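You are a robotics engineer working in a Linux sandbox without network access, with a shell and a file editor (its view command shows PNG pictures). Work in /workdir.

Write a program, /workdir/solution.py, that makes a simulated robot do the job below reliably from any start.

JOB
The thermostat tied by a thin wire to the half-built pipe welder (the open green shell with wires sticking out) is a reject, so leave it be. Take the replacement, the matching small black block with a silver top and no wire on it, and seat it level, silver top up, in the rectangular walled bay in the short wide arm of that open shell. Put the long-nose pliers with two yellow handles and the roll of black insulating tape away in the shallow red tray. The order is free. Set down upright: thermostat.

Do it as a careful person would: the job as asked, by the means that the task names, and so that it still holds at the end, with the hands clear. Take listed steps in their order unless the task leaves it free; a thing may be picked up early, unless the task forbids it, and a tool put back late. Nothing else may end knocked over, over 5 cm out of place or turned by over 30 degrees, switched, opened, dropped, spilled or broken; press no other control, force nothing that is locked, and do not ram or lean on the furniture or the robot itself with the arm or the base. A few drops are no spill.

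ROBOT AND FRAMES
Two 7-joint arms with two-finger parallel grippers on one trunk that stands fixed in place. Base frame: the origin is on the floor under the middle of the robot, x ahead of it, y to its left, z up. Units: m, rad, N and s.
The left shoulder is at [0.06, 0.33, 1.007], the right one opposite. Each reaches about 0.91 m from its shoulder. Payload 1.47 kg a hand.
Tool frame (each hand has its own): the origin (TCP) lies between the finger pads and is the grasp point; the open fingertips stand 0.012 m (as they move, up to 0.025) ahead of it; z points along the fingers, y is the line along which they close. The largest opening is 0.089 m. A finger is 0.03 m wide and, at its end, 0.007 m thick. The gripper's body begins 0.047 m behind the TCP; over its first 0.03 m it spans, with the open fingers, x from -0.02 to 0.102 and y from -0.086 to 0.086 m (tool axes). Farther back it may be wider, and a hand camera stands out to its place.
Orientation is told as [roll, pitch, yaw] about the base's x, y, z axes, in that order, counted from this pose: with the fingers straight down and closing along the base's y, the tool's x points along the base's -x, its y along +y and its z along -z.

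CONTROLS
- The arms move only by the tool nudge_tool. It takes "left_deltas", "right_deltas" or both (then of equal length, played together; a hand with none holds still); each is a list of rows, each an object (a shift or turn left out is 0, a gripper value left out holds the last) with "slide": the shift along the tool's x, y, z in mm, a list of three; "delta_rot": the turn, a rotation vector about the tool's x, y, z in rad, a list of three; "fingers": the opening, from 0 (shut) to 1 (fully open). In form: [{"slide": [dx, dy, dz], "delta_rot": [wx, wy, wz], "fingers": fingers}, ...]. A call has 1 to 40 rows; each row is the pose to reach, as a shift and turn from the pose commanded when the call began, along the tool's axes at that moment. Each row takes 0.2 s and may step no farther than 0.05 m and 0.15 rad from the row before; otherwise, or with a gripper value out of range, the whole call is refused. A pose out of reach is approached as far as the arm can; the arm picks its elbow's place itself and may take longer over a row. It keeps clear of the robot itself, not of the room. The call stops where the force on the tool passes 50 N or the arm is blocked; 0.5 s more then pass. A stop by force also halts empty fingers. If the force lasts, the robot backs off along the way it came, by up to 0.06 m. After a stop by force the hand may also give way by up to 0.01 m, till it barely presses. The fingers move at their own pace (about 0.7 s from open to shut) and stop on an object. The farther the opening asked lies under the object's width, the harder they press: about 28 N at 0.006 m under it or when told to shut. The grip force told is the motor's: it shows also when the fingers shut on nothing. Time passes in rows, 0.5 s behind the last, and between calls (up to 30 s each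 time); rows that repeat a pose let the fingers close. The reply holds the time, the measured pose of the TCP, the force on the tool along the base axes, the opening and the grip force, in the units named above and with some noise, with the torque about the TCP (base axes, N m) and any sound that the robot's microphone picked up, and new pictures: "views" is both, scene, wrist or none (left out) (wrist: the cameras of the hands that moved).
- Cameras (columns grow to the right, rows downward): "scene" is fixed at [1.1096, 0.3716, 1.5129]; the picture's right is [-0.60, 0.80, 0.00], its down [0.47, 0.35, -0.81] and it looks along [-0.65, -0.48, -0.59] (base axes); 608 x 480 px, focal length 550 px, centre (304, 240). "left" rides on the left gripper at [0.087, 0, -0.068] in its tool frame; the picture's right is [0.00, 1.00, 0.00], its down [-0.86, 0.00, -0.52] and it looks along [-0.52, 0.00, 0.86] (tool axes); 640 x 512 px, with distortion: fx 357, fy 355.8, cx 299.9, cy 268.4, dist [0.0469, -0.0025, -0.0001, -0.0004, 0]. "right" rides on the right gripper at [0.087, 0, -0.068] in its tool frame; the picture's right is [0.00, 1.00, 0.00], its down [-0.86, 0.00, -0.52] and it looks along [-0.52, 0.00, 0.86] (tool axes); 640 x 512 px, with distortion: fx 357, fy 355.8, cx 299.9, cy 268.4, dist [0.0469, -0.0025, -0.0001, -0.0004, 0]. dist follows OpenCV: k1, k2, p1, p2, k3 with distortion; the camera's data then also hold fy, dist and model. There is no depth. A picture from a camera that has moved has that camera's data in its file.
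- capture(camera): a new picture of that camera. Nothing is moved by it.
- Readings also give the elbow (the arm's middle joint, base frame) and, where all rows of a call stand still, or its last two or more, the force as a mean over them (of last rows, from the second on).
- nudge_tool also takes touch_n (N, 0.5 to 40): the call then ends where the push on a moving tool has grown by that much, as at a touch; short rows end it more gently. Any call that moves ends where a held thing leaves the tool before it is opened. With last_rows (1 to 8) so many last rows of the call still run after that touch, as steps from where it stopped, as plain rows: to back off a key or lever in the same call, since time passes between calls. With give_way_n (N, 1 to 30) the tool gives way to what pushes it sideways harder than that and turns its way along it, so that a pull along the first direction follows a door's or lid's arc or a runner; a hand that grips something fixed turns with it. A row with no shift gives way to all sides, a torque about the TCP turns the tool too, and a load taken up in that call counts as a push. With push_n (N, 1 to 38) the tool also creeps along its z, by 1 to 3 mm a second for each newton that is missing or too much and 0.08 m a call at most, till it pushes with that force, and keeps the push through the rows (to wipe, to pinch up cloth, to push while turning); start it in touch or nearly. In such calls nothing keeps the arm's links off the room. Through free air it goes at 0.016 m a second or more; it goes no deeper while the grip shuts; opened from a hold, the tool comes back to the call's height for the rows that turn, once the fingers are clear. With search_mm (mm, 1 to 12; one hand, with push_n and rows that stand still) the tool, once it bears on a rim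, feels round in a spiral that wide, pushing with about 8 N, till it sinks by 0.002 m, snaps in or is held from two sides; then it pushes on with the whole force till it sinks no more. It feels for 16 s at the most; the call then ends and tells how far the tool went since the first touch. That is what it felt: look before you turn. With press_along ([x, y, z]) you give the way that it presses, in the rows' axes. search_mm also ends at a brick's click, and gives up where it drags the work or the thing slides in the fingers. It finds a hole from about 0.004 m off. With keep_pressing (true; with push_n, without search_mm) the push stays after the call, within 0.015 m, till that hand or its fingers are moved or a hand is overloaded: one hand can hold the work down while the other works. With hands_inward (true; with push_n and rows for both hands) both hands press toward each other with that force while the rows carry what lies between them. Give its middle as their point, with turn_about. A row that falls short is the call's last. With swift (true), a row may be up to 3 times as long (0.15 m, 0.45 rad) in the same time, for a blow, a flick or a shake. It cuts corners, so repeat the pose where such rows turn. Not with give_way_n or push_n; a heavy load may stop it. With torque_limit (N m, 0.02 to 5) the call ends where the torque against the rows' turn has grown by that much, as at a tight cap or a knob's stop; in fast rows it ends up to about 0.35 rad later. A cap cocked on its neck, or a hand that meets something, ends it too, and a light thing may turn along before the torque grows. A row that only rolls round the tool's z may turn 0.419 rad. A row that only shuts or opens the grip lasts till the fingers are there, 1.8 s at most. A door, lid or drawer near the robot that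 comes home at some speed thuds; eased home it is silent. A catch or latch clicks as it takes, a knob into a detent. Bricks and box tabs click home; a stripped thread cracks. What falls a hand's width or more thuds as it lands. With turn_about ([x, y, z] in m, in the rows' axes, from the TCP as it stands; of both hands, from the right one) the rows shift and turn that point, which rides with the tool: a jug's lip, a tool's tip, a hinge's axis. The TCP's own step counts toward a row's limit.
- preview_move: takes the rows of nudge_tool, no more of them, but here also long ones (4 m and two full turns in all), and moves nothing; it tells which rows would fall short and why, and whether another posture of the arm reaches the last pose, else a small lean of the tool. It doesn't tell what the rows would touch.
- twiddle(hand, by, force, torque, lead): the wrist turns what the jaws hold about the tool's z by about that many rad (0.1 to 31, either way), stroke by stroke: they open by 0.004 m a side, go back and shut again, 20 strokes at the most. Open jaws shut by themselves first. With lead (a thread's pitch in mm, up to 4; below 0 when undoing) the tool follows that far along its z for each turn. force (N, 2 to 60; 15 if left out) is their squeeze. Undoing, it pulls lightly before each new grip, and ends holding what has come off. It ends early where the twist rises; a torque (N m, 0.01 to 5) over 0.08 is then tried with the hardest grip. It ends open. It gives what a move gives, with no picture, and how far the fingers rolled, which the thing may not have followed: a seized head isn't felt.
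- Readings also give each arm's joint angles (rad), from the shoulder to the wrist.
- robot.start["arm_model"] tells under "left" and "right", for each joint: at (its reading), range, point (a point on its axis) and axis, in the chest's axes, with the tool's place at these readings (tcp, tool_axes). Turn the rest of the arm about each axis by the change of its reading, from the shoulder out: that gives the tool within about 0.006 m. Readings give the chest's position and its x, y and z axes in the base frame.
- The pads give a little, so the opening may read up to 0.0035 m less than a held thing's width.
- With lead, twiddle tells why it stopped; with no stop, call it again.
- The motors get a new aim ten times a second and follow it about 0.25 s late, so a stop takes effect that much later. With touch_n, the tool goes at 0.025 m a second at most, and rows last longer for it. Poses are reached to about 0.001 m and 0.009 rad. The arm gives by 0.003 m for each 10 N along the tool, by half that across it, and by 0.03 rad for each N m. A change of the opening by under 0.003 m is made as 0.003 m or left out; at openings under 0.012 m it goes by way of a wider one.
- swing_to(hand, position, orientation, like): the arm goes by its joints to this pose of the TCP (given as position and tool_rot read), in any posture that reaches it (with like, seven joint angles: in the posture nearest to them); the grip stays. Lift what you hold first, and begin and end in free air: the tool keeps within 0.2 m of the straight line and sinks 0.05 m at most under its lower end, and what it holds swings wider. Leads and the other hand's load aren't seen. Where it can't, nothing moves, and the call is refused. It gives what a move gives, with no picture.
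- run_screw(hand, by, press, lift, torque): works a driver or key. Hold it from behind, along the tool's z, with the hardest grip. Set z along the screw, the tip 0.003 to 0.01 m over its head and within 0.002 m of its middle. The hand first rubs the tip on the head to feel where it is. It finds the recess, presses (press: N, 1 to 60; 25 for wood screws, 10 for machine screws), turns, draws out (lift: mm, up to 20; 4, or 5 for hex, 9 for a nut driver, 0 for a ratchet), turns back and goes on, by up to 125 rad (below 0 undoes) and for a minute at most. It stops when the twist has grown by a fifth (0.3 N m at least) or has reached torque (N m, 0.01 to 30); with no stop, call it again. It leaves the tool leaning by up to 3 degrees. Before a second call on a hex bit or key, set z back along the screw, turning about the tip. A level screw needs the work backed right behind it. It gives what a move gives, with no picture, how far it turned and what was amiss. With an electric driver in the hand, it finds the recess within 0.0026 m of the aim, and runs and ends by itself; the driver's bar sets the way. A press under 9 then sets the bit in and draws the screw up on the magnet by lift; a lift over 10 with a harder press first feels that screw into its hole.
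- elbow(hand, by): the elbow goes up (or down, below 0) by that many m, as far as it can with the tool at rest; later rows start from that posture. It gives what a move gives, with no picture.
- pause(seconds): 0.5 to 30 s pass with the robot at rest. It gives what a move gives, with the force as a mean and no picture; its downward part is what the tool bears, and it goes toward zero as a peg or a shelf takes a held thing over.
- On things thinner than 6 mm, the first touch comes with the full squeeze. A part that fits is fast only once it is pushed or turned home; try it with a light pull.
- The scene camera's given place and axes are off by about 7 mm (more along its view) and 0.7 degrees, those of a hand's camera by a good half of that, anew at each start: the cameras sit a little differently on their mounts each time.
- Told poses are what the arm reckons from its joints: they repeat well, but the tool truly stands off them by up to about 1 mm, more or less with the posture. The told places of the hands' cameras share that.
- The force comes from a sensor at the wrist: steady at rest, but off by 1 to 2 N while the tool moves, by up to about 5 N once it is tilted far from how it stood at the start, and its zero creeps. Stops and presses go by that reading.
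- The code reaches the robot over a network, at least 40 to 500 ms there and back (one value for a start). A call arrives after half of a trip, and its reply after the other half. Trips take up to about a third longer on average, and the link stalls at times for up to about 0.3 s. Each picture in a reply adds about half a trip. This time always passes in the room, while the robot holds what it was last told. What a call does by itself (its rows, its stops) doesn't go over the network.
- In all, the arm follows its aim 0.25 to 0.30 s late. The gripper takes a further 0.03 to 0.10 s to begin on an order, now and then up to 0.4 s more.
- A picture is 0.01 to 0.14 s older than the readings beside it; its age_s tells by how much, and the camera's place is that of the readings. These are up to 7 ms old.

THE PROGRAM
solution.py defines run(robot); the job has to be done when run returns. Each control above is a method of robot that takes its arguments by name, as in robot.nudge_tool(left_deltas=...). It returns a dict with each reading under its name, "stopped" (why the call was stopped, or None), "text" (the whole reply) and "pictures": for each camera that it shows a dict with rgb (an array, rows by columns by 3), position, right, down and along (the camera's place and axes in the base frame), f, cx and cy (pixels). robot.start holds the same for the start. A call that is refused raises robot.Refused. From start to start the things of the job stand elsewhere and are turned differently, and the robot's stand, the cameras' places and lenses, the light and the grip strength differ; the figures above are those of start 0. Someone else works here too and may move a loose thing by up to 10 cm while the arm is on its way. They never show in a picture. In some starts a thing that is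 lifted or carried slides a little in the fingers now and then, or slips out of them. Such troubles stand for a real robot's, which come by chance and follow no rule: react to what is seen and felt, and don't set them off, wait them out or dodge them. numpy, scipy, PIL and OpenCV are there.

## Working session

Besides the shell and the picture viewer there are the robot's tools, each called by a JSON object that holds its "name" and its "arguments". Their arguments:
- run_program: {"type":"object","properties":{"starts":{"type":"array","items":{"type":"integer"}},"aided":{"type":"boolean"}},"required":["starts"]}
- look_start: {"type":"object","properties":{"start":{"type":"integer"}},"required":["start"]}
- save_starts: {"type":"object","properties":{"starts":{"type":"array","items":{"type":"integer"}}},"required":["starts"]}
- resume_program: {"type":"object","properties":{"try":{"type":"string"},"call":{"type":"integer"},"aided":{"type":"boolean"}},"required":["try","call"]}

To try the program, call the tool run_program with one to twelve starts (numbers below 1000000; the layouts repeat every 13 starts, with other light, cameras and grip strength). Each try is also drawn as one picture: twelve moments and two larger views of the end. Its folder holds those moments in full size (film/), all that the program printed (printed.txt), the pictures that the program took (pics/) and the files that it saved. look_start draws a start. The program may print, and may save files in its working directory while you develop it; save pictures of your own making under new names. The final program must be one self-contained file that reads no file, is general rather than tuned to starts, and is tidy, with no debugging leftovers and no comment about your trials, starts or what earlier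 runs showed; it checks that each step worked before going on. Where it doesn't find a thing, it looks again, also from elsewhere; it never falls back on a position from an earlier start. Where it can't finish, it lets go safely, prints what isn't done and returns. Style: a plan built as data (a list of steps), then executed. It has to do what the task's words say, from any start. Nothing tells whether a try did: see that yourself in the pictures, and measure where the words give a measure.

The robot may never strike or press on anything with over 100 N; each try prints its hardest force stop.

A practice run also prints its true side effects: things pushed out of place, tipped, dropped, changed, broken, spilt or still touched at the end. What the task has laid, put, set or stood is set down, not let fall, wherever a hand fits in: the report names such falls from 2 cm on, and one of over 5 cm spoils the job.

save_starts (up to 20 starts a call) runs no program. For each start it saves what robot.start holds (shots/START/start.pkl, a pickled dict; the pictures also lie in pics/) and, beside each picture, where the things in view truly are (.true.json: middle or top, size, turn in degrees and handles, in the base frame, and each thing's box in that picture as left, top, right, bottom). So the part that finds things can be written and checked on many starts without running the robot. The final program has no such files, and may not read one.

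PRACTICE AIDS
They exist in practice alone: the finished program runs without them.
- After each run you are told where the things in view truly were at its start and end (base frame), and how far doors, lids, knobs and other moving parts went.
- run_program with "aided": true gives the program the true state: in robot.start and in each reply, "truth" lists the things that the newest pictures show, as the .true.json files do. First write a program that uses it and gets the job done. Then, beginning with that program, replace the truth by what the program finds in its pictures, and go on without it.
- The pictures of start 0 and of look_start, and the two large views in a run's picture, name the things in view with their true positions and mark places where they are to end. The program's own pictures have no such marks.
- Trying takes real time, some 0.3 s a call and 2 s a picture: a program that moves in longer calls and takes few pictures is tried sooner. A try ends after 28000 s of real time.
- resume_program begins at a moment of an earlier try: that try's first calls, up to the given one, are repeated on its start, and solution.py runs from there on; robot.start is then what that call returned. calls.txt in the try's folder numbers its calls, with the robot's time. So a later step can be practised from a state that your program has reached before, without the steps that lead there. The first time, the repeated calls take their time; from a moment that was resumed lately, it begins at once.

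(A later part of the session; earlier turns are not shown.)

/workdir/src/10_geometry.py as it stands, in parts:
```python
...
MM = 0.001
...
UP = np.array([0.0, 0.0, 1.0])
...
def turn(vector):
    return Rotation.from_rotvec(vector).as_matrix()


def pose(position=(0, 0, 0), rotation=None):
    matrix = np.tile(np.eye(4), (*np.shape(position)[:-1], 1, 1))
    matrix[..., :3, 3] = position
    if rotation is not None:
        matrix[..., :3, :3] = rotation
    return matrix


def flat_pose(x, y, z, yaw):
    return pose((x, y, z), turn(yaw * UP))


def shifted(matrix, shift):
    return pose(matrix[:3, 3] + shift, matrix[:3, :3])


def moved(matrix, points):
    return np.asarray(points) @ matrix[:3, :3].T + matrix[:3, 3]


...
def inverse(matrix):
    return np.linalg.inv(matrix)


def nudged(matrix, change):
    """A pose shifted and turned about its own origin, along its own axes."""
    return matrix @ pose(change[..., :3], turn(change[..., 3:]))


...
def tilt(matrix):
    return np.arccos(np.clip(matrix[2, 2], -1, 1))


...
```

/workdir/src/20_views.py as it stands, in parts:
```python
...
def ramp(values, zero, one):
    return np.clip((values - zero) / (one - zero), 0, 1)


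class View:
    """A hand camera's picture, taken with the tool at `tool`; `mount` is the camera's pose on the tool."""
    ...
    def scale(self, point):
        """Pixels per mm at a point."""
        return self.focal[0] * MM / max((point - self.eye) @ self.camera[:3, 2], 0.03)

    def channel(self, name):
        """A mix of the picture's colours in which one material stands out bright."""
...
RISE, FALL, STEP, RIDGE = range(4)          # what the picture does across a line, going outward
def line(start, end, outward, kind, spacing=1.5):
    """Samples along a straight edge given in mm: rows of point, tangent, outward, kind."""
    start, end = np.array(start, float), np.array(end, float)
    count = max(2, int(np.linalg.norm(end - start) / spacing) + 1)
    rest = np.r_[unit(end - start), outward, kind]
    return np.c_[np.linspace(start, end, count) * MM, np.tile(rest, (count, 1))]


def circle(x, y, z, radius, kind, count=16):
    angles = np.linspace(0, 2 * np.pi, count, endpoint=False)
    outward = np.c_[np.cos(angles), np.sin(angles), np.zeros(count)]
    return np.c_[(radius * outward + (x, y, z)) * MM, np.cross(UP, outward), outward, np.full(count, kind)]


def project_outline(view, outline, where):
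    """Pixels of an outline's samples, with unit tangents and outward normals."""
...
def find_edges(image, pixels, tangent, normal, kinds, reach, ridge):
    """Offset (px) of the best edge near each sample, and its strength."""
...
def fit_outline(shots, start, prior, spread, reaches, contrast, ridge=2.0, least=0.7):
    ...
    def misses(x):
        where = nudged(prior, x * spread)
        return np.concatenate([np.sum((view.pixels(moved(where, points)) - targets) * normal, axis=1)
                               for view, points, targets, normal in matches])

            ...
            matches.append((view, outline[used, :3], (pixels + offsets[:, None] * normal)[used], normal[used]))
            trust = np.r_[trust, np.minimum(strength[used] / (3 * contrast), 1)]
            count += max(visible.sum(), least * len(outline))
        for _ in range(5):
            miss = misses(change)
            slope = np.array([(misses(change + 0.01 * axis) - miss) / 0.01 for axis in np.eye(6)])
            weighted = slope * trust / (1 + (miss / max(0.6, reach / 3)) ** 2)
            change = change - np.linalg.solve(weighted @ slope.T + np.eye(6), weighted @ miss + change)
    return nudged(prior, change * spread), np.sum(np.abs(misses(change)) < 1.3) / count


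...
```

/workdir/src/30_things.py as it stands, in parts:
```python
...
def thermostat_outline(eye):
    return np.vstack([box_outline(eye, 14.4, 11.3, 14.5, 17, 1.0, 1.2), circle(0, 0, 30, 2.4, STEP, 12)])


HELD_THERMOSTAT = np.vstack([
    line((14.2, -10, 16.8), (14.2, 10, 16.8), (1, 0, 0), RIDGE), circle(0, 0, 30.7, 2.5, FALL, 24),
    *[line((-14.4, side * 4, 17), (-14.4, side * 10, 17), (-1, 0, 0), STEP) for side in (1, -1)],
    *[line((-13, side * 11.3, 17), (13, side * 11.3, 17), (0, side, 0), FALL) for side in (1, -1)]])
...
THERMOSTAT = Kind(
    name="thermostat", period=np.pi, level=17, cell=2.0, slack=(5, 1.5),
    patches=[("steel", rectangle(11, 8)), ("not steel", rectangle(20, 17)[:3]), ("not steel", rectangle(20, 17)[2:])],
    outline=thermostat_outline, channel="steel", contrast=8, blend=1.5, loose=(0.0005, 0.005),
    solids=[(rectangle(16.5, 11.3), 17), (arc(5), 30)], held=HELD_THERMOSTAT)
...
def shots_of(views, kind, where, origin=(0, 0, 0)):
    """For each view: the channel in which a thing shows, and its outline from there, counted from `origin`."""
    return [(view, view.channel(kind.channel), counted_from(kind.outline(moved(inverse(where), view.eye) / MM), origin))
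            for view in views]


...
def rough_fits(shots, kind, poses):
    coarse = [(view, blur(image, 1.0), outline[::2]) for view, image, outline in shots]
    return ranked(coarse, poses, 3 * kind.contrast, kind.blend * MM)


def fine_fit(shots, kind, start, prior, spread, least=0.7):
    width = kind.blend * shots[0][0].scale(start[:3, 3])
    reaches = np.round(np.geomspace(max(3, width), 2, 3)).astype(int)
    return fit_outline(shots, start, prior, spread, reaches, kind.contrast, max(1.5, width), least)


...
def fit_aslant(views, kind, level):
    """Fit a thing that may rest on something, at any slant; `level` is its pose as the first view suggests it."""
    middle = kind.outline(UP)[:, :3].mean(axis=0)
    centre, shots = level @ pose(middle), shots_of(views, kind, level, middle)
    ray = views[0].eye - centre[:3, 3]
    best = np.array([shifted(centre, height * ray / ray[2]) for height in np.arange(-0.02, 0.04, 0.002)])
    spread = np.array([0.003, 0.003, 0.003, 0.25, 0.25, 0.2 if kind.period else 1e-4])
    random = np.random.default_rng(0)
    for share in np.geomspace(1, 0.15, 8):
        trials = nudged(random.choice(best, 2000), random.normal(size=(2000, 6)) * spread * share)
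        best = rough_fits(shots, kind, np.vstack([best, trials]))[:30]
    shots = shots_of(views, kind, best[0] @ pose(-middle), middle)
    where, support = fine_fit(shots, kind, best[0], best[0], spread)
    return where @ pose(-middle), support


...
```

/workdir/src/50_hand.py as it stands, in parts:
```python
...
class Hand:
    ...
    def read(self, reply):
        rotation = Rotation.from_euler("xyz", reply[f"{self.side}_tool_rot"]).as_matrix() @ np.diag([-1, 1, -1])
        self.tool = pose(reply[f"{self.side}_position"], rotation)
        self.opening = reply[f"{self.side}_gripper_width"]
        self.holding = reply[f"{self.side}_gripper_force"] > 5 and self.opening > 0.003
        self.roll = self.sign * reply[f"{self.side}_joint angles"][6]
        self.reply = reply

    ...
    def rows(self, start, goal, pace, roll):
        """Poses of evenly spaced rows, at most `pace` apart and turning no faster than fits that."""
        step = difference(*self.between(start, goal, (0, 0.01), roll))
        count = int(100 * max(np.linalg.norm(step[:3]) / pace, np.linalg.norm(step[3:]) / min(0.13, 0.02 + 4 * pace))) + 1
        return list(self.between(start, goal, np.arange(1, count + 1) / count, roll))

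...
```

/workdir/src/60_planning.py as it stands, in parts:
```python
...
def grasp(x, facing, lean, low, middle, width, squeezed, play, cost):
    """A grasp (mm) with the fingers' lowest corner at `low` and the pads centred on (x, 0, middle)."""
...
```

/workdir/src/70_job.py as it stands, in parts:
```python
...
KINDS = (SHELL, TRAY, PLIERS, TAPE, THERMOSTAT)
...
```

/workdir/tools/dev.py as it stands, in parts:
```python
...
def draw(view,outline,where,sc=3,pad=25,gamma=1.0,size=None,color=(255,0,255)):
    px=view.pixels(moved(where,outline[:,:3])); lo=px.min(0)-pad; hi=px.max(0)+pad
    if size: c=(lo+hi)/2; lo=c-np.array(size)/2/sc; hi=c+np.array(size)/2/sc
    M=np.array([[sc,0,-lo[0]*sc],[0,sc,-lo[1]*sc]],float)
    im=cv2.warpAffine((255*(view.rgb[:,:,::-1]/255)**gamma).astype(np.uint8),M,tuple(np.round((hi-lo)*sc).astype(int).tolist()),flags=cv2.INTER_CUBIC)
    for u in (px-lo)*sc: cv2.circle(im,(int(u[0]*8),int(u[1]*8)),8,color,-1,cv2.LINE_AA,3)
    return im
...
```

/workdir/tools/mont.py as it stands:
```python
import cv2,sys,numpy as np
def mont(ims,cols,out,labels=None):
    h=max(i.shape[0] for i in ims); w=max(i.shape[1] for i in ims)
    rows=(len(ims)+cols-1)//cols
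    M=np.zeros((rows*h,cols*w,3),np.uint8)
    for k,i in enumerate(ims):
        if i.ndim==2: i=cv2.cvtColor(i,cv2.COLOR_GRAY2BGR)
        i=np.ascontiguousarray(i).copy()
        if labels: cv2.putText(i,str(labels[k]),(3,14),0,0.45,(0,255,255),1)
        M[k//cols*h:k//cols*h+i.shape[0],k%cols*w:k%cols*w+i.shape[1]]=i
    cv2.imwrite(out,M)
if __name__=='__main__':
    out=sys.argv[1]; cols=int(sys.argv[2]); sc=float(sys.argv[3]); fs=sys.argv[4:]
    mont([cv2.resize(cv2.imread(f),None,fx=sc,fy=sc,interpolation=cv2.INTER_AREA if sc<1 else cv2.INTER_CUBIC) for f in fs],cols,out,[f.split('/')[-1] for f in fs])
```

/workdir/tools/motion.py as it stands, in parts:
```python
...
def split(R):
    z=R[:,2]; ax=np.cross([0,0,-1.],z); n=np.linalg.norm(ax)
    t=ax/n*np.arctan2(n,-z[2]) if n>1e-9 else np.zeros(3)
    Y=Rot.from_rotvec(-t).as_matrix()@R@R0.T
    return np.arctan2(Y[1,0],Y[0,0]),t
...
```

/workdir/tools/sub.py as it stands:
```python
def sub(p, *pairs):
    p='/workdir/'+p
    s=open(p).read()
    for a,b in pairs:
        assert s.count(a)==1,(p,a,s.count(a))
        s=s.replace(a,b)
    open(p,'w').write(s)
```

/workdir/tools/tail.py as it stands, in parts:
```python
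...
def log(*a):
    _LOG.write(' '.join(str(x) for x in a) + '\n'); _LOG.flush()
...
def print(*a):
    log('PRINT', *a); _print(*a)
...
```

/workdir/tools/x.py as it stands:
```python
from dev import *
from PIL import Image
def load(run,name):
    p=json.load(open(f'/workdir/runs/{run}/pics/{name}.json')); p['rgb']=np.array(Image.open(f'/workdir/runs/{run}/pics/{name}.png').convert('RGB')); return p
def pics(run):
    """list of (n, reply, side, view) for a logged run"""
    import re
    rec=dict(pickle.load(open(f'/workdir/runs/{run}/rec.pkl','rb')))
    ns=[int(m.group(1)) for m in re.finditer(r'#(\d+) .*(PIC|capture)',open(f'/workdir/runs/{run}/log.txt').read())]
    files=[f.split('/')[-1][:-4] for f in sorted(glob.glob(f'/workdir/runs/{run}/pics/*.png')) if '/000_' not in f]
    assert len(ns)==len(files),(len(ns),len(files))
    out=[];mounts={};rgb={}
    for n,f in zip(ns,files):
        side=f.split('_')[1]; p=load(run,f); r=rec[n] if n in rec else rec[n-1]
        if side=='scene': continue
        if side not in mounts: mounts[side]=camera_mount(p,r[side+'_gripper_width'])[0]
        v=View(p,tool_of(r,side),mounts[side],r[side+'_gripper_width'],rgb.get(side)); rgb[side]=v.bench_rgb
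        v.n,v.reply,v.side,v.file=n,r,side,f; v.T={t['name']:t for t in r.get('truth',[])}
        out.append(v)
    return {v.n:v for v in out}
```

```bash
cd /workdir/tools; cat > h1.py <<'EOF'
from x import *
ims=[]
for run,ns in (('020_start77',(26,27)),('020_start3',(11,12)),('020_start38',(26,27))):
    V=pics(run)
    for n in ns:
        v=V[min(V,key=lambda k:abs(k-n))]
        g=grasp(0,0,0,20.7,26,6,6,5,0)
        w=v.tool@inverse(g.tool)
        o=np.vstack([HELD_THERMOSTAT,line((14.4,-11,14.5),(14.4,11,14.5),(1,0,0),FALL),line((14,-10.8,0),(14,10.8,0),(1,0,0),FALL)])
        ims.append(draw(v,o,w,sc=4,size=(420,440),gamma=0.7))
cv2.imwrite('/workdir/view/a.png',np.vstack([np.hstack(ims[:3]),np.hstack(ims[3:])]))
EOF
python h1.py
```

```text
(no output)
```

View /workdir/view/a.png

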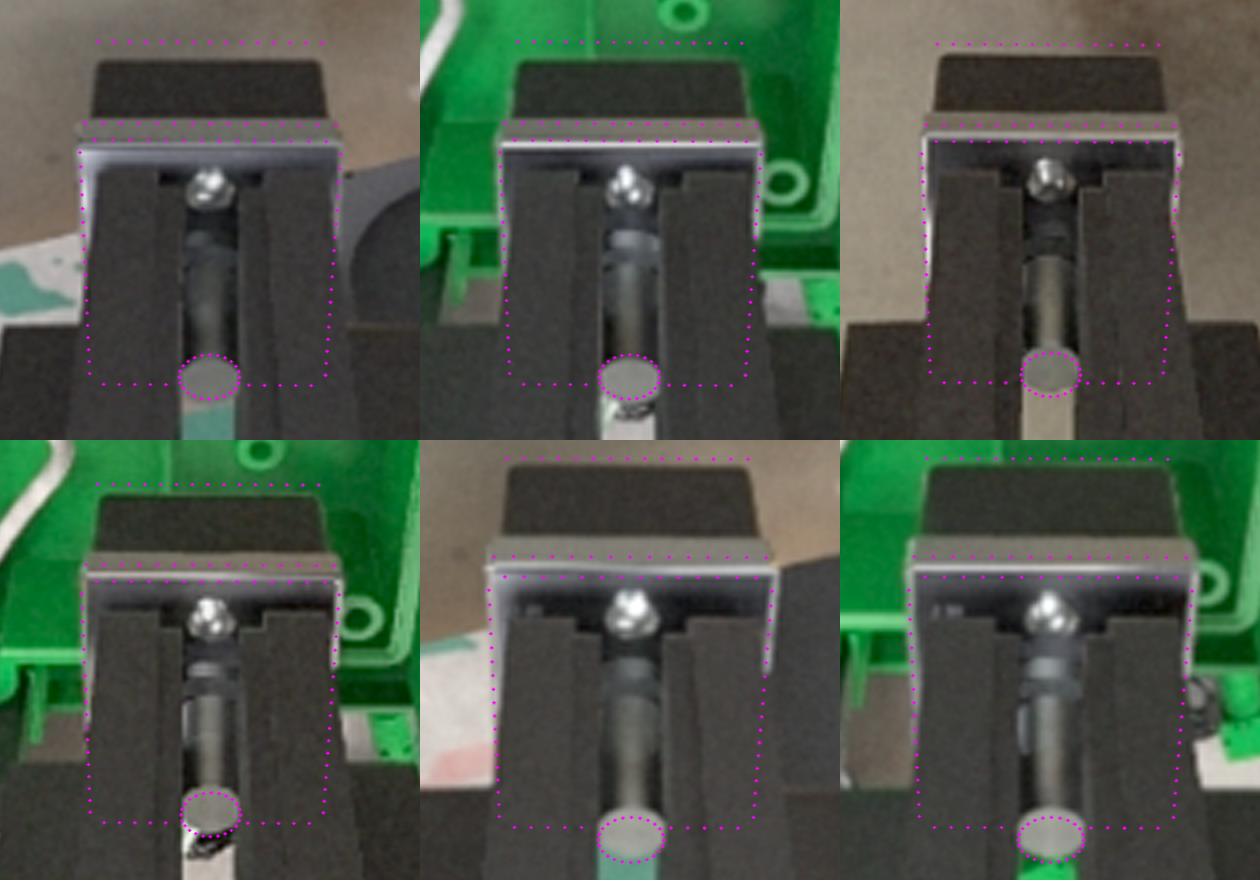

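```bash
cd /workdir/tools; cat > h2.py <<'EOF'
from x import *
g=grasp(0,0,0,20.7,26,6,6,5,0)
parts={'ridge':line((14.2,-10,16.8),(14.2,10,16.8),(0,0,-1),RIDGE),'band':line((14.4,-10,13.6),(14.4,10,13.6),(0,0,-1),FALL),
 'bottom':line((13,-9,0),(13,9,0),(0,0,-1),STEP),'stem':circle(0,0,30.7,2.7,FALL,24)[[22,23,0,1,2]],'stemb':circle(0,0,30.7,2.7,STEP,24)[10:15],
 'sideL':line((13,10.8,2),(13,10.8,11),(0,1,0),STEP),'sideR':line((13,-10.8,2),(13,-10.8,11),(0,-1,0),STEP)}
for run in ('020_start77','020_start3','020_start38'):
    V=pics(run); rows=[]
    for n,v in V.items():
        if v.reply[v.side+'_gripper_force']>10 and v.reply[v.side+'_gripper_width']<0.008:
            w=v.tool@inverse(g.tool); row=[]
            for ch in ('grey','steel'):
              for k,o in parts.items():
                px,t,nm=project_outline(v,o,w)
                off,st=find_edges(v.channel(ch),px,t,nm,o[:,9].astype(int),7,3.0)
                row+=[np.median(off)/v.scale(w[:3,3]+.017*UP) if ch=='grey' else np.median(st)]
                if ch=='grey': row+=[np.median(st)]
            rows.append(row)
    print(run,list(parts)); np.set_printoptions(precision=1,linewidth=200); print(np.array(rows)[:4])
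EOF
python h2.py
```

```text
020_start77 ['ridge', 'band', 'bottom', 'stem', 'stemb', 'sideL', 'sideR']
[[ -0.4  26.6  -0.   48.2  -0.8  44.7  -0.5  32.9   0.3  17.9  -0.   38.8  -0.2  52.6  34.2  43.6  36.4  32.3  15.2  29.8  32. ]
 [ -0.3 113.3  -2.  105.9  -0.9  26.5  -0.6  58.3   1.9  65.9  -0.1  32.9  -0.4  18.4 116.2 118.7  17.8  55.7  59.   28.3  35.6]
 [  0.7  58.3  -0.   53.2  -0.1  23.7   0.8  56.8  -0.9  31.9   0.1  35.5  -0.   11.8  63.7  58.5  25.2  52.2  53.6  29.4  26.6]
 [  0.7  64.8  -0.9  58.   -0.1  22.8   0.8  63.3   0.6  84.6   0.2  23.6  -0.2  20.5  64.1  67.8  26.7  59.4  80.5  31.8  46.5]]
020_start3 ['ridge', 'band', 'bottom', 'stem', 'stemb', 'sideL', 'sideR']
[[  0.7  57.2   0.6  49.3  -0.1  61.7   0.5  36.   -0.7  24.8  -0.1  72.9   0.   23.6  61.3  56.2  49.8  34.1  12.1  57.5  12.9]
 [  0.6  64.1  -1.   58.5  -0.2  25.8   0.5  53.8   1.   91.5  -0.2  30.5   0.5  15.6  58.7  66.2  20.4  53.3  80.4  23.1  28.8]
 [ -0.  127.8  -1.7 112.9  -0.7  18.6  -0.6  47.7   0.5  27.6   0.3 162.7   0.4  16.1 130.2 126.7  26.9  50.2  40.5 153.7  35.3]
 [ -0.  110.7  -1.7  97.3  -0.7  16.9  -0.6  46.5   0.7  78.   -0.   28.7  -0.1  21.3 110.  113.   27.8  47.   69.4  38.7  36.3]]
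020_start38 ['ridge', 'band', 'bottom', 'stem', 'stemb', 'sideL', 'sideR']
[[  0.7  51.1   0.1  56.9   0.3  47.    0.6  68.7  -0.6  26.3  -0.   34.2   0.2  60.4  60.   64.8  31.3  65.3  29.5  21.6  32.9]
 [  0.8  86.2  -1.2  87.6   0.   22.2   0.6  76.2  -0.6  57.6  -0.1  30.3   0.7  19.3  91.5 100.7  26.8  68.4 103.3  26.3  34.6]
 [  0.1  79.5  -1.8  78.4  -0.3  34.1  -0.2  83.   -0.   57.1   0.2  37.    0.3  22.8  83.7  91.   34.1  77.   72.2  21.8  33. ]
 [  0.1  78.7  -0.8  70.4  -0.3  27.7  -0.2  91.5  -0.   50.2   0.1  28.9  -0.4  14.1  89.5  90.4  33.7  84.1 113.6  29.8  35. ]]
```

```bash
cd /workdir/tools; cat a1.py; cat sub.py; cat ../build.sh
```

```text
from x import *
import re
K={k.name:k for k in KINDS}
rows=[]
for run in sys.argv[1:]:
    V=pics(run); L=open(f'/workdir/runs/{run}/log.txt').read().split('\n'); ns=[]; last=None; tray=None
    for l in L:
        m=re.match(r'  #(\d+) .*PIC',l)
        if m: ns.append(int(m.group(1)))
        m=re.match(r'    spot (\w+) r=0.03 \S+ (\S+)\*(\S+) \[(.*?)\]',l)
        if m: last=(m.group(1),float(m.group(2))*float(m.group(3)),np.array(m.group(4).split(),float))
        m=re.match(r'    aslant (\w+) support (\S+) at \[(.*?)\].*tilt (\d+)',l)
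        if m:
            kind=K[m.group(1)]; a=np.array(m.group(3).split(),float); vs=[V[ns[-2]],V[ns[-1]]]
            lv=flat_pose(*last[2][:3]*MM,np.radians(last[2][4]))
            h,ln=kind.loose
            w,s=fine_fit(shots_of(vs,kind,lv),kind,lv,lv,(0.002,0.002,0.002,0.03,0.03,0.05 if kind.period else 1e-4))
            t=int(m.group(4)); t=min(t,180-t)
            rows.append((kind.name,t,run,ns[-1],round(last[1],2),round(s,2),round(np.degrees(tilt(w)),1),float(m.group(2)),a[3],round(a[2]-last[2][2],1)))
for r in sorted(rows): print(*r)
def sub(p, *pairs):
    p='/workdir/'+p
    s=open(p).read()
    for a,b in pairs:
        assert s.count(a)==1,(p,a,s.count(a))
        s=s.replace(a,b)
    open(p,'w').write(s)
#!/bin/sh
cd /workdir
if [ "$1" = final ]; then cat src/*.py > solution.py; else cat src/*.py tools/tail.py > solution.py; fi
python -m py_compile solution.py && wc -l solution.py
```

```bash
cd /workdir/tools; python a1.py $(ls ../runs | grep -E '^(015|018|019|020)') 2>&1 | grep '^thermostat' | awk '$8>0.6 {print $2,substr($3,1,3) substr($3,10),$4,$5,$6,$7,$8,$9,$10}' | column -c 200
```

```text
bash: column: command not found
```

```bash
cd /workdir/tools; python a1.py $(ls ../runs | grep -E '^(015|018|019|020)') > ../view/a1.txt 2>&1; grep '^thermostat' ../view/a1.txt | awk '$8>0.6 {print $2,substr($3,1,3) "/" substr($3,10),$4,$5,$6,$7,$8,$9,$10}' | paste - - - | expand -t 48; tail -3 ../view/a1.txt
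```

```text
0 015/24 22 0.93 0.98 0.9 0.98 1.2 2.4          0 015/24 59 0.88 0.98 0.9 0.98 1.1 2.1          0 015/27 22 0.71 0.86 0.9 0.86 1.2 3.4
0 015/27 68 0.63 0.86 0.7 0.86 0.9 3.6          0 015/28 26 0.82 0.9 0.8 0.9 1.0 2.7            0 015/28 64 0.82 0.97 0.8 0.96 1.1 3.0
0 015/30 22 0.97 0.98 1.6 0.98 2.0 2.8          0 015/30 59 0.96 0.99 0.9 0.99 1.4 2.2          0 015/33 26 0.95 0.98 0.9 0.98 1.2 2.5
0 015/33 92 0.94 0.93 1.0 0.93 1.5 2.6          0 015/38 21 0.96 0.97 1.0 0.98 1.3 0.8          0 018/38 21 0.96 0.98 1.0 0.98 1.2 0.4
0 018/38 37 0.94 0.94 1.6 0.94 2.0 2.4          0 018/38 40 0.89 0.95 1.0 0.95 1.3 2.2          0 018/42 22 0.92 0.98 1.2 0.98 1.5 3.3
0 018/42 25 0.94 0.95 1.2 0.94 1.6 1.8          0 018/51 21 0.96 0.96 0.9 0.84 8.3 1.4          0 018/51 37 0.92 0.96 1.5 0.96 2.3 1.6
0 018/51 40 0.86 0.96 1.5 0.95 2.5 1.8          0 018/64 21 0.96 0.99 1.1 0.99 1.7 1.1          0 018/64 37 0.81 0.87 0.9 0.86 1.4 2.5
0 018/64 40 0.86 0.93 0.9 0.93 1.2 2.6          0 018/77 21 0.95 0.97 0.6 0.97 0.7 1.3          0 018/90 21 0.95 0.98 1.0 0.82 12.8 1.5
0 019/3 41 0.93 0.95 0.8 0.93 0.9 2.7           0 019/38 21 0.96 0.96 0.6 0.98 0.8 1.7          0 019/38 37 0.44 0.35 0.8 0.88 7.4 4.6
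0 019/38 65 0.96 0.99 0.5 0.98 0.8 3.0          0 019/38 79 0.88 0.98 0.4 0.97 0.6 2.8          0 019/77 21 0.95 0.98 0.8 0.98 0.8 1.4
0 019/77 37 0.95 0.99 0.8 0.99 1.0 2.7          0 019/77 51 0.94 0.99 1.0 0.98 1.5 3.1          0 019/77 65 0.94 0.98 1.0 0.98 1.5 3.1
0 019/77 79 0.95 0.99 1.0 0.99 1.3 3.5          0 020/3 19 0.93 0.99 1.2 0.99 1.6 1.7           0 020/3 32 0.94 0.91 1.2 0.94 1.6 3.1
0 020/3 45 0.94 0.98 0.7 0.97 1.5 2.0           0 020/3 58 0.94 0.99 1.4 0.97 2.6 2.2           0 020/3 71 0.95 0.96 1.6 0.94 2.6 1.3
0 020/38 21 0.95 0.98 1.0 0.98 1.2 1.9          0 020/38 34 0.82 0.99 1.2 0.98 1.6 3.2          0 020/38 47 0.85 0.96 1.0 0.96 1.5 4.0
0 020/38 60 0.78 0.95 1.1 0.96 1.4 4.2          0 020/38 73 0.78 0.91 1.0 0.83 5.9 3.2          0 020/77 21 0.96 0.97 1.0 0.97 1.2 0.9
0 020/77 34 0.84 0.96 0.6 0.94 0.7 3.9          0 020/77 47 0.87 0.95 0.9 0.95 1.1 3.7          0 020/77 60 0.97 0.99 1.1 0.99 1.5 3.3
0 020/77 73 0.81 0.91 1.0 0.95 2.0 4.2          4 019/38 51 0.83 0.96 2.6 0.95 3.1 3.5          6 015/38 37 0.48 0.82 1.6 0.88 7.5 5.6
6 019/3 27 0.91 0.89 5.1 0.98 7.4 4.2           7 015/38 53 0.69 0.79 3.1 0.92 7.8 4.2          7 019/3 55 0.95 0.93 3.7 0.97 6.6 3.6
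12 018/77 37 0.72 0.75 1.3 0.96 13.1 6.4        12 018/77 40 0.7 0.8 0.7 0.79 9.6 4.7           12 019/3 68 0.82 0.84 2.1 0.87 10.7 6.1
13 015/38 85 0.7 0.8 1.1 0.82 8.8 3.8           13 015/38 94 0.7 0.78 0.8 0.82 9.1 3.6          13 015/38 131 0.73 0.82 2.0 0.83 9.9 3.9
15 015/38 69 0.69 0.66 1.0 0.96 17.3 6.5        19 018/90 37 0.82 0.63 1.6 0.89 21.0 6.5        19 018/90 40 0.82 0.72 1.5 0.74 15.7 6.2
23 015/38 145 0.59 0.71 2.7 0.68 9.9 3.1        23 015/38 202 0.6 0.64 1.0 0.73 4.7 2.6         
thermostat 23 015_start38 189 0.27 0.22 0.1 0.22 16.7 11.7
thermostat 23 015_start38 191 0.31 0.26 0.9 0.3 42.8 11.8
thermostat 23 015_start38 202 0.6 0.64 1.0 0.73 4.7 2.6
```

```bash
cd /workdir/tools; cat > a3.py <<'EOF'
from x import *
import re,time
K={k.name:k for k in KINDS}
cases=[]
for run in sys.argv[1:]:
    V=pics(run); L=open(f'/workdir/runs/{run}/log.txt').read().split('\n'); ns=[]; last=None
    for l in L:
        m=re.match(r'  #(\d+) .*PIC',l)
        if m: ns.append(int(m.group(1)))
        m=re.match(r'    spot (\w+) r=0.03 \S+ (\S+)\*(\S+) \[(.*?)\]',l)
        if m: last=np.array(m.group(4).split(),float)
        m=re.match(r'    aslant (\w+) support (\S+) at \[(.*?)\].*TRUE \[(.*?)\].*tilt (\d+)',l)
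        if m and float(m.group(2))>0.6:
            t=int(m.group(5)); t=min(t,180-t); vs=[V[ns[-2]],V[ns[-1]]]
            cases.append((m.group(1),t,run,ns[-1],[dict(rgb=v.rgb.astype(np.uint8),focal=v.focal,centre=v.centre,radial=v.radial,tool=v.tool,camera=v.camera,eye=v.eye,clear=v.clear.astype(np.uint8),bench_rgb=v.bench_rgb) for v in vs],flat_pose(*last[:3]*MM,np.radians(last[4])),np.array(m.group(4).split(','),float)))
pickle.dump(cases,open('../view/aslant.pkl','wb')); print(len(cases))
EOF
python a3.py $(ls ../runs | grep -E '^(01[2-9]|020)') 2>&1 | tail -3; nproc
cat > a4.py <<'EOF'
from x import *
from multiprocessing import Pool
import time
cv2.setNumThreads(1)
K={k.name:k for k in KINDS}
C=pickle.load(open('../view/aslant.pkl','rb'))
def mk(d):
    v=View.__new__(View); v.__dict__.update(d); v.rgb=v.rgb.astype(np.float32); v.clear=v.clear.astype(np.float32); v.colours={}; return v
def one(c):
    name,t,run,n,vs,lv,tr=c; t0=time.process_time()
    w,s=fit_aslant([mk(d) for d in vs],K[name],lv)
    return name,t,run[:3]+'/'+run[9:],n,s,np.degrees(tilt(w)),(w[2,3]-.8)*1e3,time.process_time()-t0
if __name__=='__main__':
    R=sorted(Pool(8).map(one,[c for c in C if c[0] in sys.argv[1:]]))
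    for name in sys.argv[1:]:
        r=[x for x in R if x[0]==name]; z=[x for x in r if x[1]<=2]
        print(name,len(z),'level: tilt pct50/90/max',np.percentile([x[5] for x in z],[50,90,100]),'support min/10',np.percentile([x[4] for x in z],[0,10]),'t',np.mean([x[7] for x in r]))
        print('  bad level:',*[f'{x[2]}:{x[3]} {x[5]:.0f}({x[4]:.2f})' for x in z if x[5]>4])
        print('  tilted:',*[f'{x[1]}>{x[5]:.0f}({x[4]:.2f})' for x in r if x[1]>2])
EOF
python a4.py thermostat tape pliers
```

```text
252
2
thermostat 73 level: tilt pct50/90/max [ 1.32  2.35 15.96] support min/10 [0.76 0.86] t 1.3570633666629213
  bad level: 012/24:24 16(0.81) 012/24:38 4(0.84) 019/38:37 7(0.88) 020/38:73 6(0.80)
  tilted: 4>3(0.96) 6>7(0.87) 6>7(0.98) 7>8(0.92) 7>7(0.97) 12>13(0.96) 12>10(0.79) 12>11(0.87) 13>9(0.80) 13>9(0.82) 13>10(0.83) 15>17(0.96) 19>21(0.91) 19>6(0.75) 23>11(0.69) 23>4(0.72)
tape 31 level: tilt pct50/90/max [2.25 3.82 6.63] support min/10 [0.85 1.  ] t 0.6845700733055554
  bad level: 012/28:125 4(1.00) 012/28:286 7(0.85)
  tilted: 3>3(1.00) 7>10(1.00) 12>14(1.00) 13>19(1.00) 13>14(1.00)
pliers 97 level: tilt pct50/90/max [1.6  2.41 9.29] support min/10 [0.83 0.91] t 1.0995028397401572
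  bad level: 015/30:55 9(0.83) 015/30:66 9(0.83)
  tilted: 4>6(0.91) 4>6(0.92) 4>6(0.92) 4>5(0.92) 5>5(0.92) 5>6(0.92) 5>6(0.92) 5>7(0.91) 5>7(0.91) 5>7(0.92) 5>7(0.92) 5>7(0.92) 5>7(0.92) 5>5(0.93) 5>6(0.93) 7>8(0.92) 7>9(0.92) 7>7(0.90) 7>7(0.88) 7>7(0.92) 9>9(0.90) 9>10(0.93) 11>13(0.92) 11>15(0.92) 11>12(0.91) 11>12(0.90) 33>35(0.79) 33>34(0.80) 33>35(0.79) 33>34(0.78)
```

```bash
cd /workdir/tools; cp -r ../src ../src_v2; python - <<'EOF'
from sub import sub
sub('src/30_things.py',('''    best = np.array([shifted(centre, height * ray / ray[2]) for height in np.arange(-0.02, 0.04, 0.002)])
    spread = np.array([0.003, 0.003, 0.003, 0.25, 0.25, 0.2 if kind.period else 1e-4])
    random = np.random.default_rng(0)
    for share in np.geomspace(1, 0.15, 8):
        trials = nudged(random.choice(best, 2000), random.normal(size=(2000, 6)) * spread * share)
        best = rough_fits(shots, kind, np.vstack([best, trials]))[:30]
    shots = shots_of(views, kind, best[0] @ pose(-middle), middle)
    where, support = fine_fit(shots, kind, best[0], best[0], spread)
    return where @ pose(-middle), support
''','''    heights = np.array([shifted(centre, height * ray / ray[2]) for height in np.arange(-0.02, 0.04, 0.002)])
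    spread = np.array([0.003, 0.003, 0.003, 0.25, 0.25, 0.2 if kind.period else 1e-4])
    random, starts = np.random.default_rng(0), [centre]
    for _ in range(8):
        best = heights
        for share in np.geomspace(1, 0.15, 6):
            trials = nudged(random.choice(best, 400), random.normal(size=(400, 6)) * spread * share)
            best = rough_fits(shots, kind, np.vstack([best, trials]))[:6]
        starts.append(best[0])
    fits = [fine_fit(shots_of(views, kind, start @ pose(-middle), middle), kind, start, start, spread) for start in starts]
    where, support = max(fits, key=lambda fit: fit[1] - 0.05 * tilt(fit[0]))
    return where @ pose(-middle), support
'''))
EOF
sed -i 's/Pool(8)/Pool(2)/' a4.py; python a4.py thermostat tape pliers
```

```text
thermostat 73 level: tilt pct50/90/max [1.19 1.83 4.26] support min/10 [0.85 0.9 ] t 1.678165673089888
  bad level: 012/24:53 4(0.85)
  tilted: 4>3(0.97) 6>9(0.89) 6>7(0.98) 7>8(0.93) 7>7(0.97) 12>13(0.96) 12>1(0.81) 12>11(0.89) 13>10(0.84) 13>9(0.85) 13>10(0.83) 15>17(0.96) 19>21(0.91) 19>19(0.93) 23>25(0.94) 23>3(0.72)
tape 31 level: tilt pct50/90/max [2.16 3.6  6.24] support min/10 [0.86 1.  ] t 1.1232310735555562
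  bad level: 012/28:125 4(1.00) 012/28:286 6(0.86)
  tilted: 3>3(1.00) 7>9(1.00) 12>14(1.00) 13>19(1.00) 13>14(1.00)
pliers 97 level: tilt pct50/90/max [1.53 2.33 9.37] support min/10 [0.83 0.91] t 1.5432267904566932
  bad level: 015/30:55 9(0.85) 015/30:66 9(0.83)
  tilted: 4>6(0.91) 4>6(0.92) 4>6(0.92) 4>5(0.92) 5>5(0.92) 5>6(0.92) 5>6(0.92) 5>6(0.91) 5>6(0.92) 5>6(0.92) 5>6(0.92) 5>7(0.92) 5>7(0.92) 5>5(0.93) 5>6(0.93) 7>8(0.92) 7>8(0.92) 7>7(0.90) 7>7(0.89) 7>7(0.93) 9>9(0.90) 9>9(0.93) 11>13(0.92) 11>15(0.92) 11>12(0.91) 11>12(0.91) 33>35(0.82) 33>34(0.79) 33>35(0.80) 33>34(0.78)
```

```bash
cd /workdir/tools; cat > a5.py <<'EOF'
from a4 import *
ims=[]
for c in C:
    name,t,run,n,vs,lv,tr=c
    if name=='thermostat' and f'{run[:3]}/{run[9:]}:{n}' in sys.argv[1:]:
        V=[mk(d) for d in vs]; w,s=fit_aslant(V,THERMOSTAT,lv); print(run,n,t,s,vec(w),tr)
        ims.append(np.vstack([draw(v,thermostat_outline(moved(inverse(w),v.eye)/MM),w,sc=4,size=(380,380),gamma=0.8) for v in V]))
cv2.imwrite('/workdir/view/a.png',np.hstack(ims))
EOF
python a5.py 018/77:40 015/38:202 015/38:131 012/24:53 015/27:68
```

```text
012_start24 53 0 0.8532608695652174 [ 638.17    6.38  800.06   61.57   49.8  1226.69] [0.64 0.01 0.81]
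015_start27 68 0 0.8617021276595744 [ 580.54  228.12  804.31   -0.06   18.56 1852.53] [0.58 0.23 0.82]
015_start38 131 13 0.8297872340425532 [ 628.05  228.81  804.55   11.88 -200.76 1892.37] [0.63 0.23 0.82]
015_start38 202 23 0.723404255319149 [ 626.48  222.82  802.38  -28.4   -52.52 1929.54] [0.63 0.22 0.82]
018_start77 40 12 0.8085106382978723 [ 628.25  230.03  804.98   15.37   -8.15 1884.31] [0.63 0.23 0.82]
```

View /workdir/view/a.png

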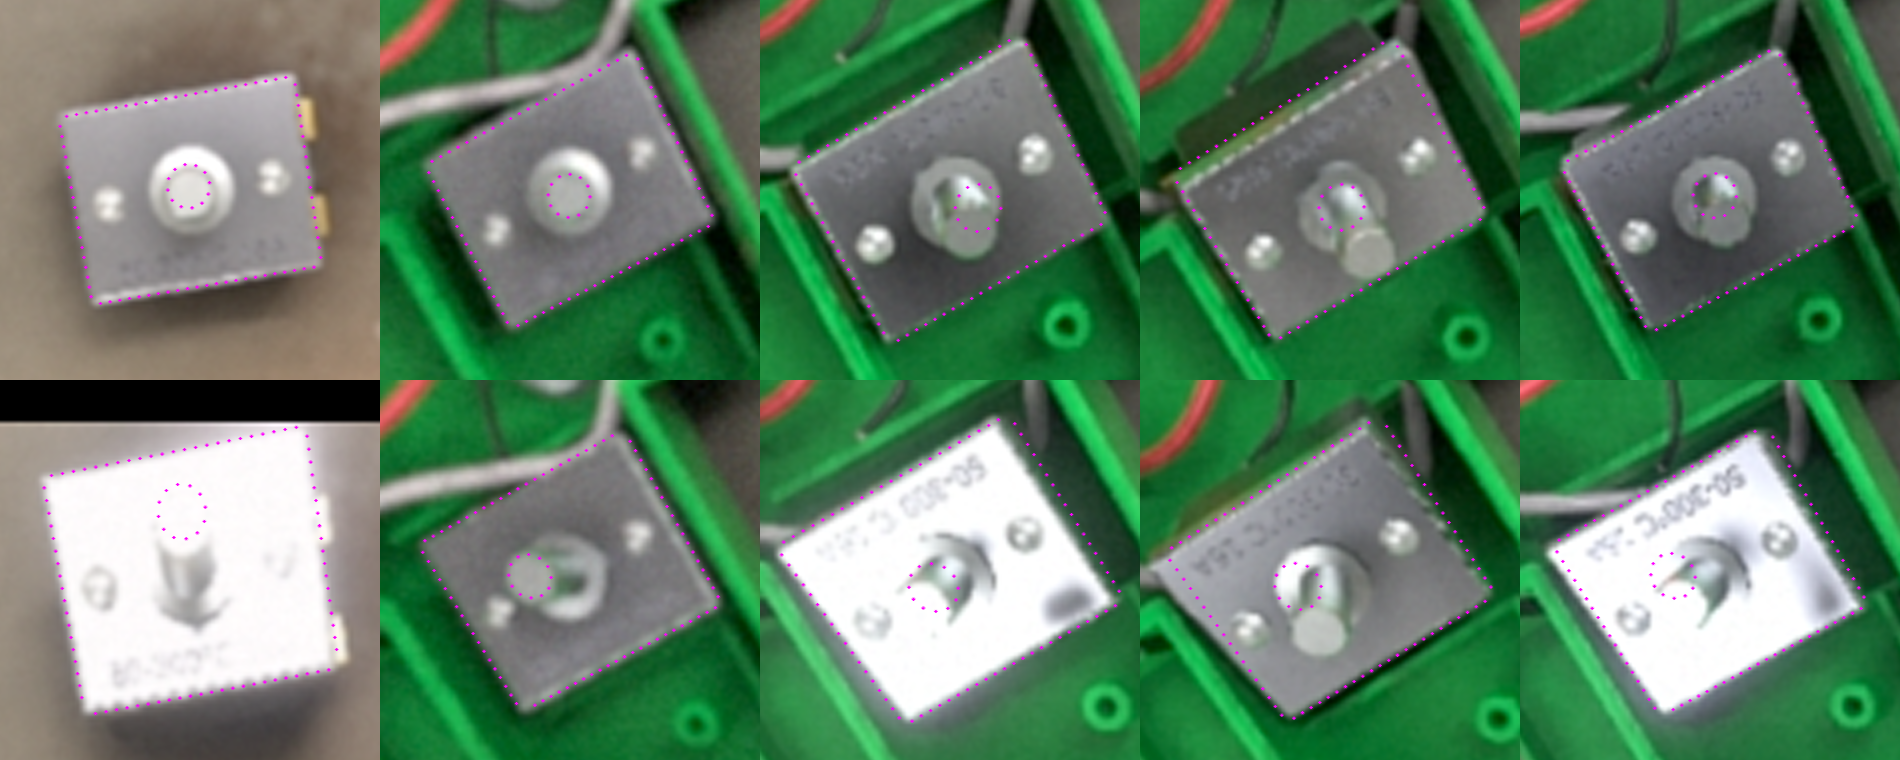

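```bash
cd /workdir/tools; python - <<'EOF'
from sub import sub
sub('src/30_things.py',('''    random, starts = np.random.default_rng(0), [centre]
    for _ in range(8):
        best = heights
        for share in np.geomspace(1, 0.15, 6):
            trials = nudged(random.choice(best, 400), random.normal(size=(400, 6)) * spread * share)
            best = rough_fits(shots, kind, np.vstack([best, trials]))[:6]
        starts.append(best[0])
    fits = [fine_fit(shots_of(views, kind, start @ pose(-middle), middle), kind, start, start, spread) for start in starts]
''','''    fits = []
    for slant in product(np.linspace(-0.6, 0.6, 9), np.linspace(-0.6, 0.6, 9), [0]):
        if np.linalg.norm(slant) < 0.63:
            start = rough_fits(shots, kind, heights @ pose(rotation=turn(slant)))[0]
            fits.append(fine_fit(shots_of(views, kind, start @ pose(-middle), middle), kind, start, start, spread))
'''))
EOF
python a4.py thermostat tape pliers
```

```text
thermostat 73 level: tilt pct50/90/max [1.16 1.84 9.02] support min/10 [0.87 0.9 ] t 3.781299746359553
  bad level: 012/20:90 8(0.91) 012/24:53 5(0.88) 015/27:22 5(0.87) 019/38:37 9(0.88)
  tilted: 4>3(0.97) 6>8(0.93) 6>8(0.99) 7>8(0.96) 7>7(0.99) 12>13(0.97) 12>12(0.86) 12>15(0.93) 13>14(0.94) 13>13(0.88) 13>10(0.91) 15>17(0.96) 19>21(0.96) 19>19(0.96) 23>25(0.95) 23>25(0.93)
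tape 31 level: tilt pct50/90/max [0.97 3.12 5.99] support min/10 [0.86 1.  ] t 3.2584700563333344
  bad level: 012/28:286 6(0.86)
  tilted: 3>2(1.00) 7>2(1.00) 12>11(1.00) 13>3(1.00) 13>13(1.00)
pliers 97 level: tilt pct50/90/max [ 2.47  4.18 10.  ] support min/10 [0.85 0.92] t 3.8487043892126005
  bad level: 012/20:63 4(0.95) 012/27:56 5(0.93) 012/27:72 4(0.93) 013/24:25 5(0.96) 013/27:36 5(0.94) 013/27:66 4(0.94) 013/28:51 4(0.93) 014/27:46 4(0.93) 014/28:21 5(0.93) 015/30:55 10(0.85) 015/30:66 10(0.88) 012/30:344 4(0.92)
  tilted: 4>5(0.92) 4>5(0.92) 4>5(0.92) 4>4(0.92) 5>4(0.94) 5>5(0.94) 5>6(0.92) 5>6(0.92) 5>6(0.92) 5>6(0.92) 5>6(0.92) 5>7(0.92) 5>6(0.92) 5>5(0.96) 5>6(0.94) 7>7(0.92) 7>7(0.92) 7>7(0.92) 7>7(0.90) 7>6(0.94) 9>9(0.90) 9>8(0.94) 11>10(0.94) 11>12(0.93) 11>12(0.93) 11>11(0.92) 33>35(0.81) 33>34(0.81) 33>35(0.79) 33>34(0.80)
```

```bash
cd /workdir/tools; python - <<'EOF'
from sub import sub
sub('src/20_views.py',('''    return nudged(prior, change * spread), np.sum(np.abs(misses(change)) < 1.3) / count''','''    return nudged(prior, change * spread), np.sum(ramp(misses(change) ** 2, 4, 0.1)) / count'''))
EOF
cat > a6.py <<'EOF'
from a4 import *
import dev
def allfits(c):
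    name,t,run,n,vs,lv,tr=c; out=[]
    g=fit_aslant.__globals__; f=g['fine_fit']
    def spy(*a,**k):
        r=f(*a,**k); out.append((r[1],np.degrees(tilt(r[0])),np.degrees(tilt(a[2])))); return r
    g['fine_fit']=spy
    fit_aslant([mk(d) for d in vs],K[name],lv); g['fine_fit']=f
    return name,t,run[:3]+'/'+run[9:],n,np.array(out)
if __name__=='__main__':
    pickle.dump(Pool(2).map(allfits,C),open('../view/fits.pkl','wb'))
EOF
time python a6.py; cat > a7.py <<'EOF'
import pickle,numpy as np
np.set_printoptions(precision=2,suppress=True)
R=pickle.load(open('../view/fits.pkl','rb'))
for label,pen in (('0',lambda t:0*t),('.1',lambda t:.1*np.radians(t)),('step.03',lambda t:.03*(t>3.4)),('step.05',lambda t:.05*(t>3.4))):
  print('--',label)
  for name in ('thermostat','tape','pliers'):
    r=sorted((t,*F[np.argmax(F[:,0]-pen(F[:,1]))][:2]) for nm,t,run,n,F in R if nm==name); z=np.array([x for x in r if x[0]<=2])
    print(name,np.percentile(z[:,2],[50,90,100]),np.percentile(z[:,1],[0,10]),(z[:,2]>4).sum(),'|',*[f'{t}>{e:.0f}' for t,s,e in r if t>2 and abs(e-t)>2.5])
EOF
python a7.py
```

```text
-- 0
thermostat [1.27 1.98 9.02] [0.83 0.87] 2 |
tape [2.52 3.74 6.4 ] [0.83 0.99] 2 | 3>7 7>10 12>17 13>20
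pliers [1.72 2.74 9.85] [0.84 0.9 ] 3 | 4>7
-- .1
thermostat [1.21 1.98 9.02] [0.83 0.87] 2 | 13>10
tape [1.74 3.29 6.4 ] [0.83 0.99] 1 | 7>2
pliers [1.56 2.56 9.85] [0.84 0.9 ] 3 |
-- step.03
thermostat [1.23 1.91 9.02] [0.81 0.87] 1 |
tape [2.52 3.22 6.4 ] [0.83 0.99] 1 | 7>2 12>17 13>20
pliers [1.72 2.74 9.85] [0.84 0.9 ] 2 | 4>7
-- step.05
thermostat [1.23 1.91 9.02] [0.81 0.87] 1 |
tape [2.52 3.22 6.4 ] [0.83 0.99] 1 | 7>2 12>17 13>20
pliers [1.72 2.74 9.85] [0.84 0.9 ] 2 | 4>7 7>1
real	8m17.750s
user	14m36.593s
sys	1m13.389s
```

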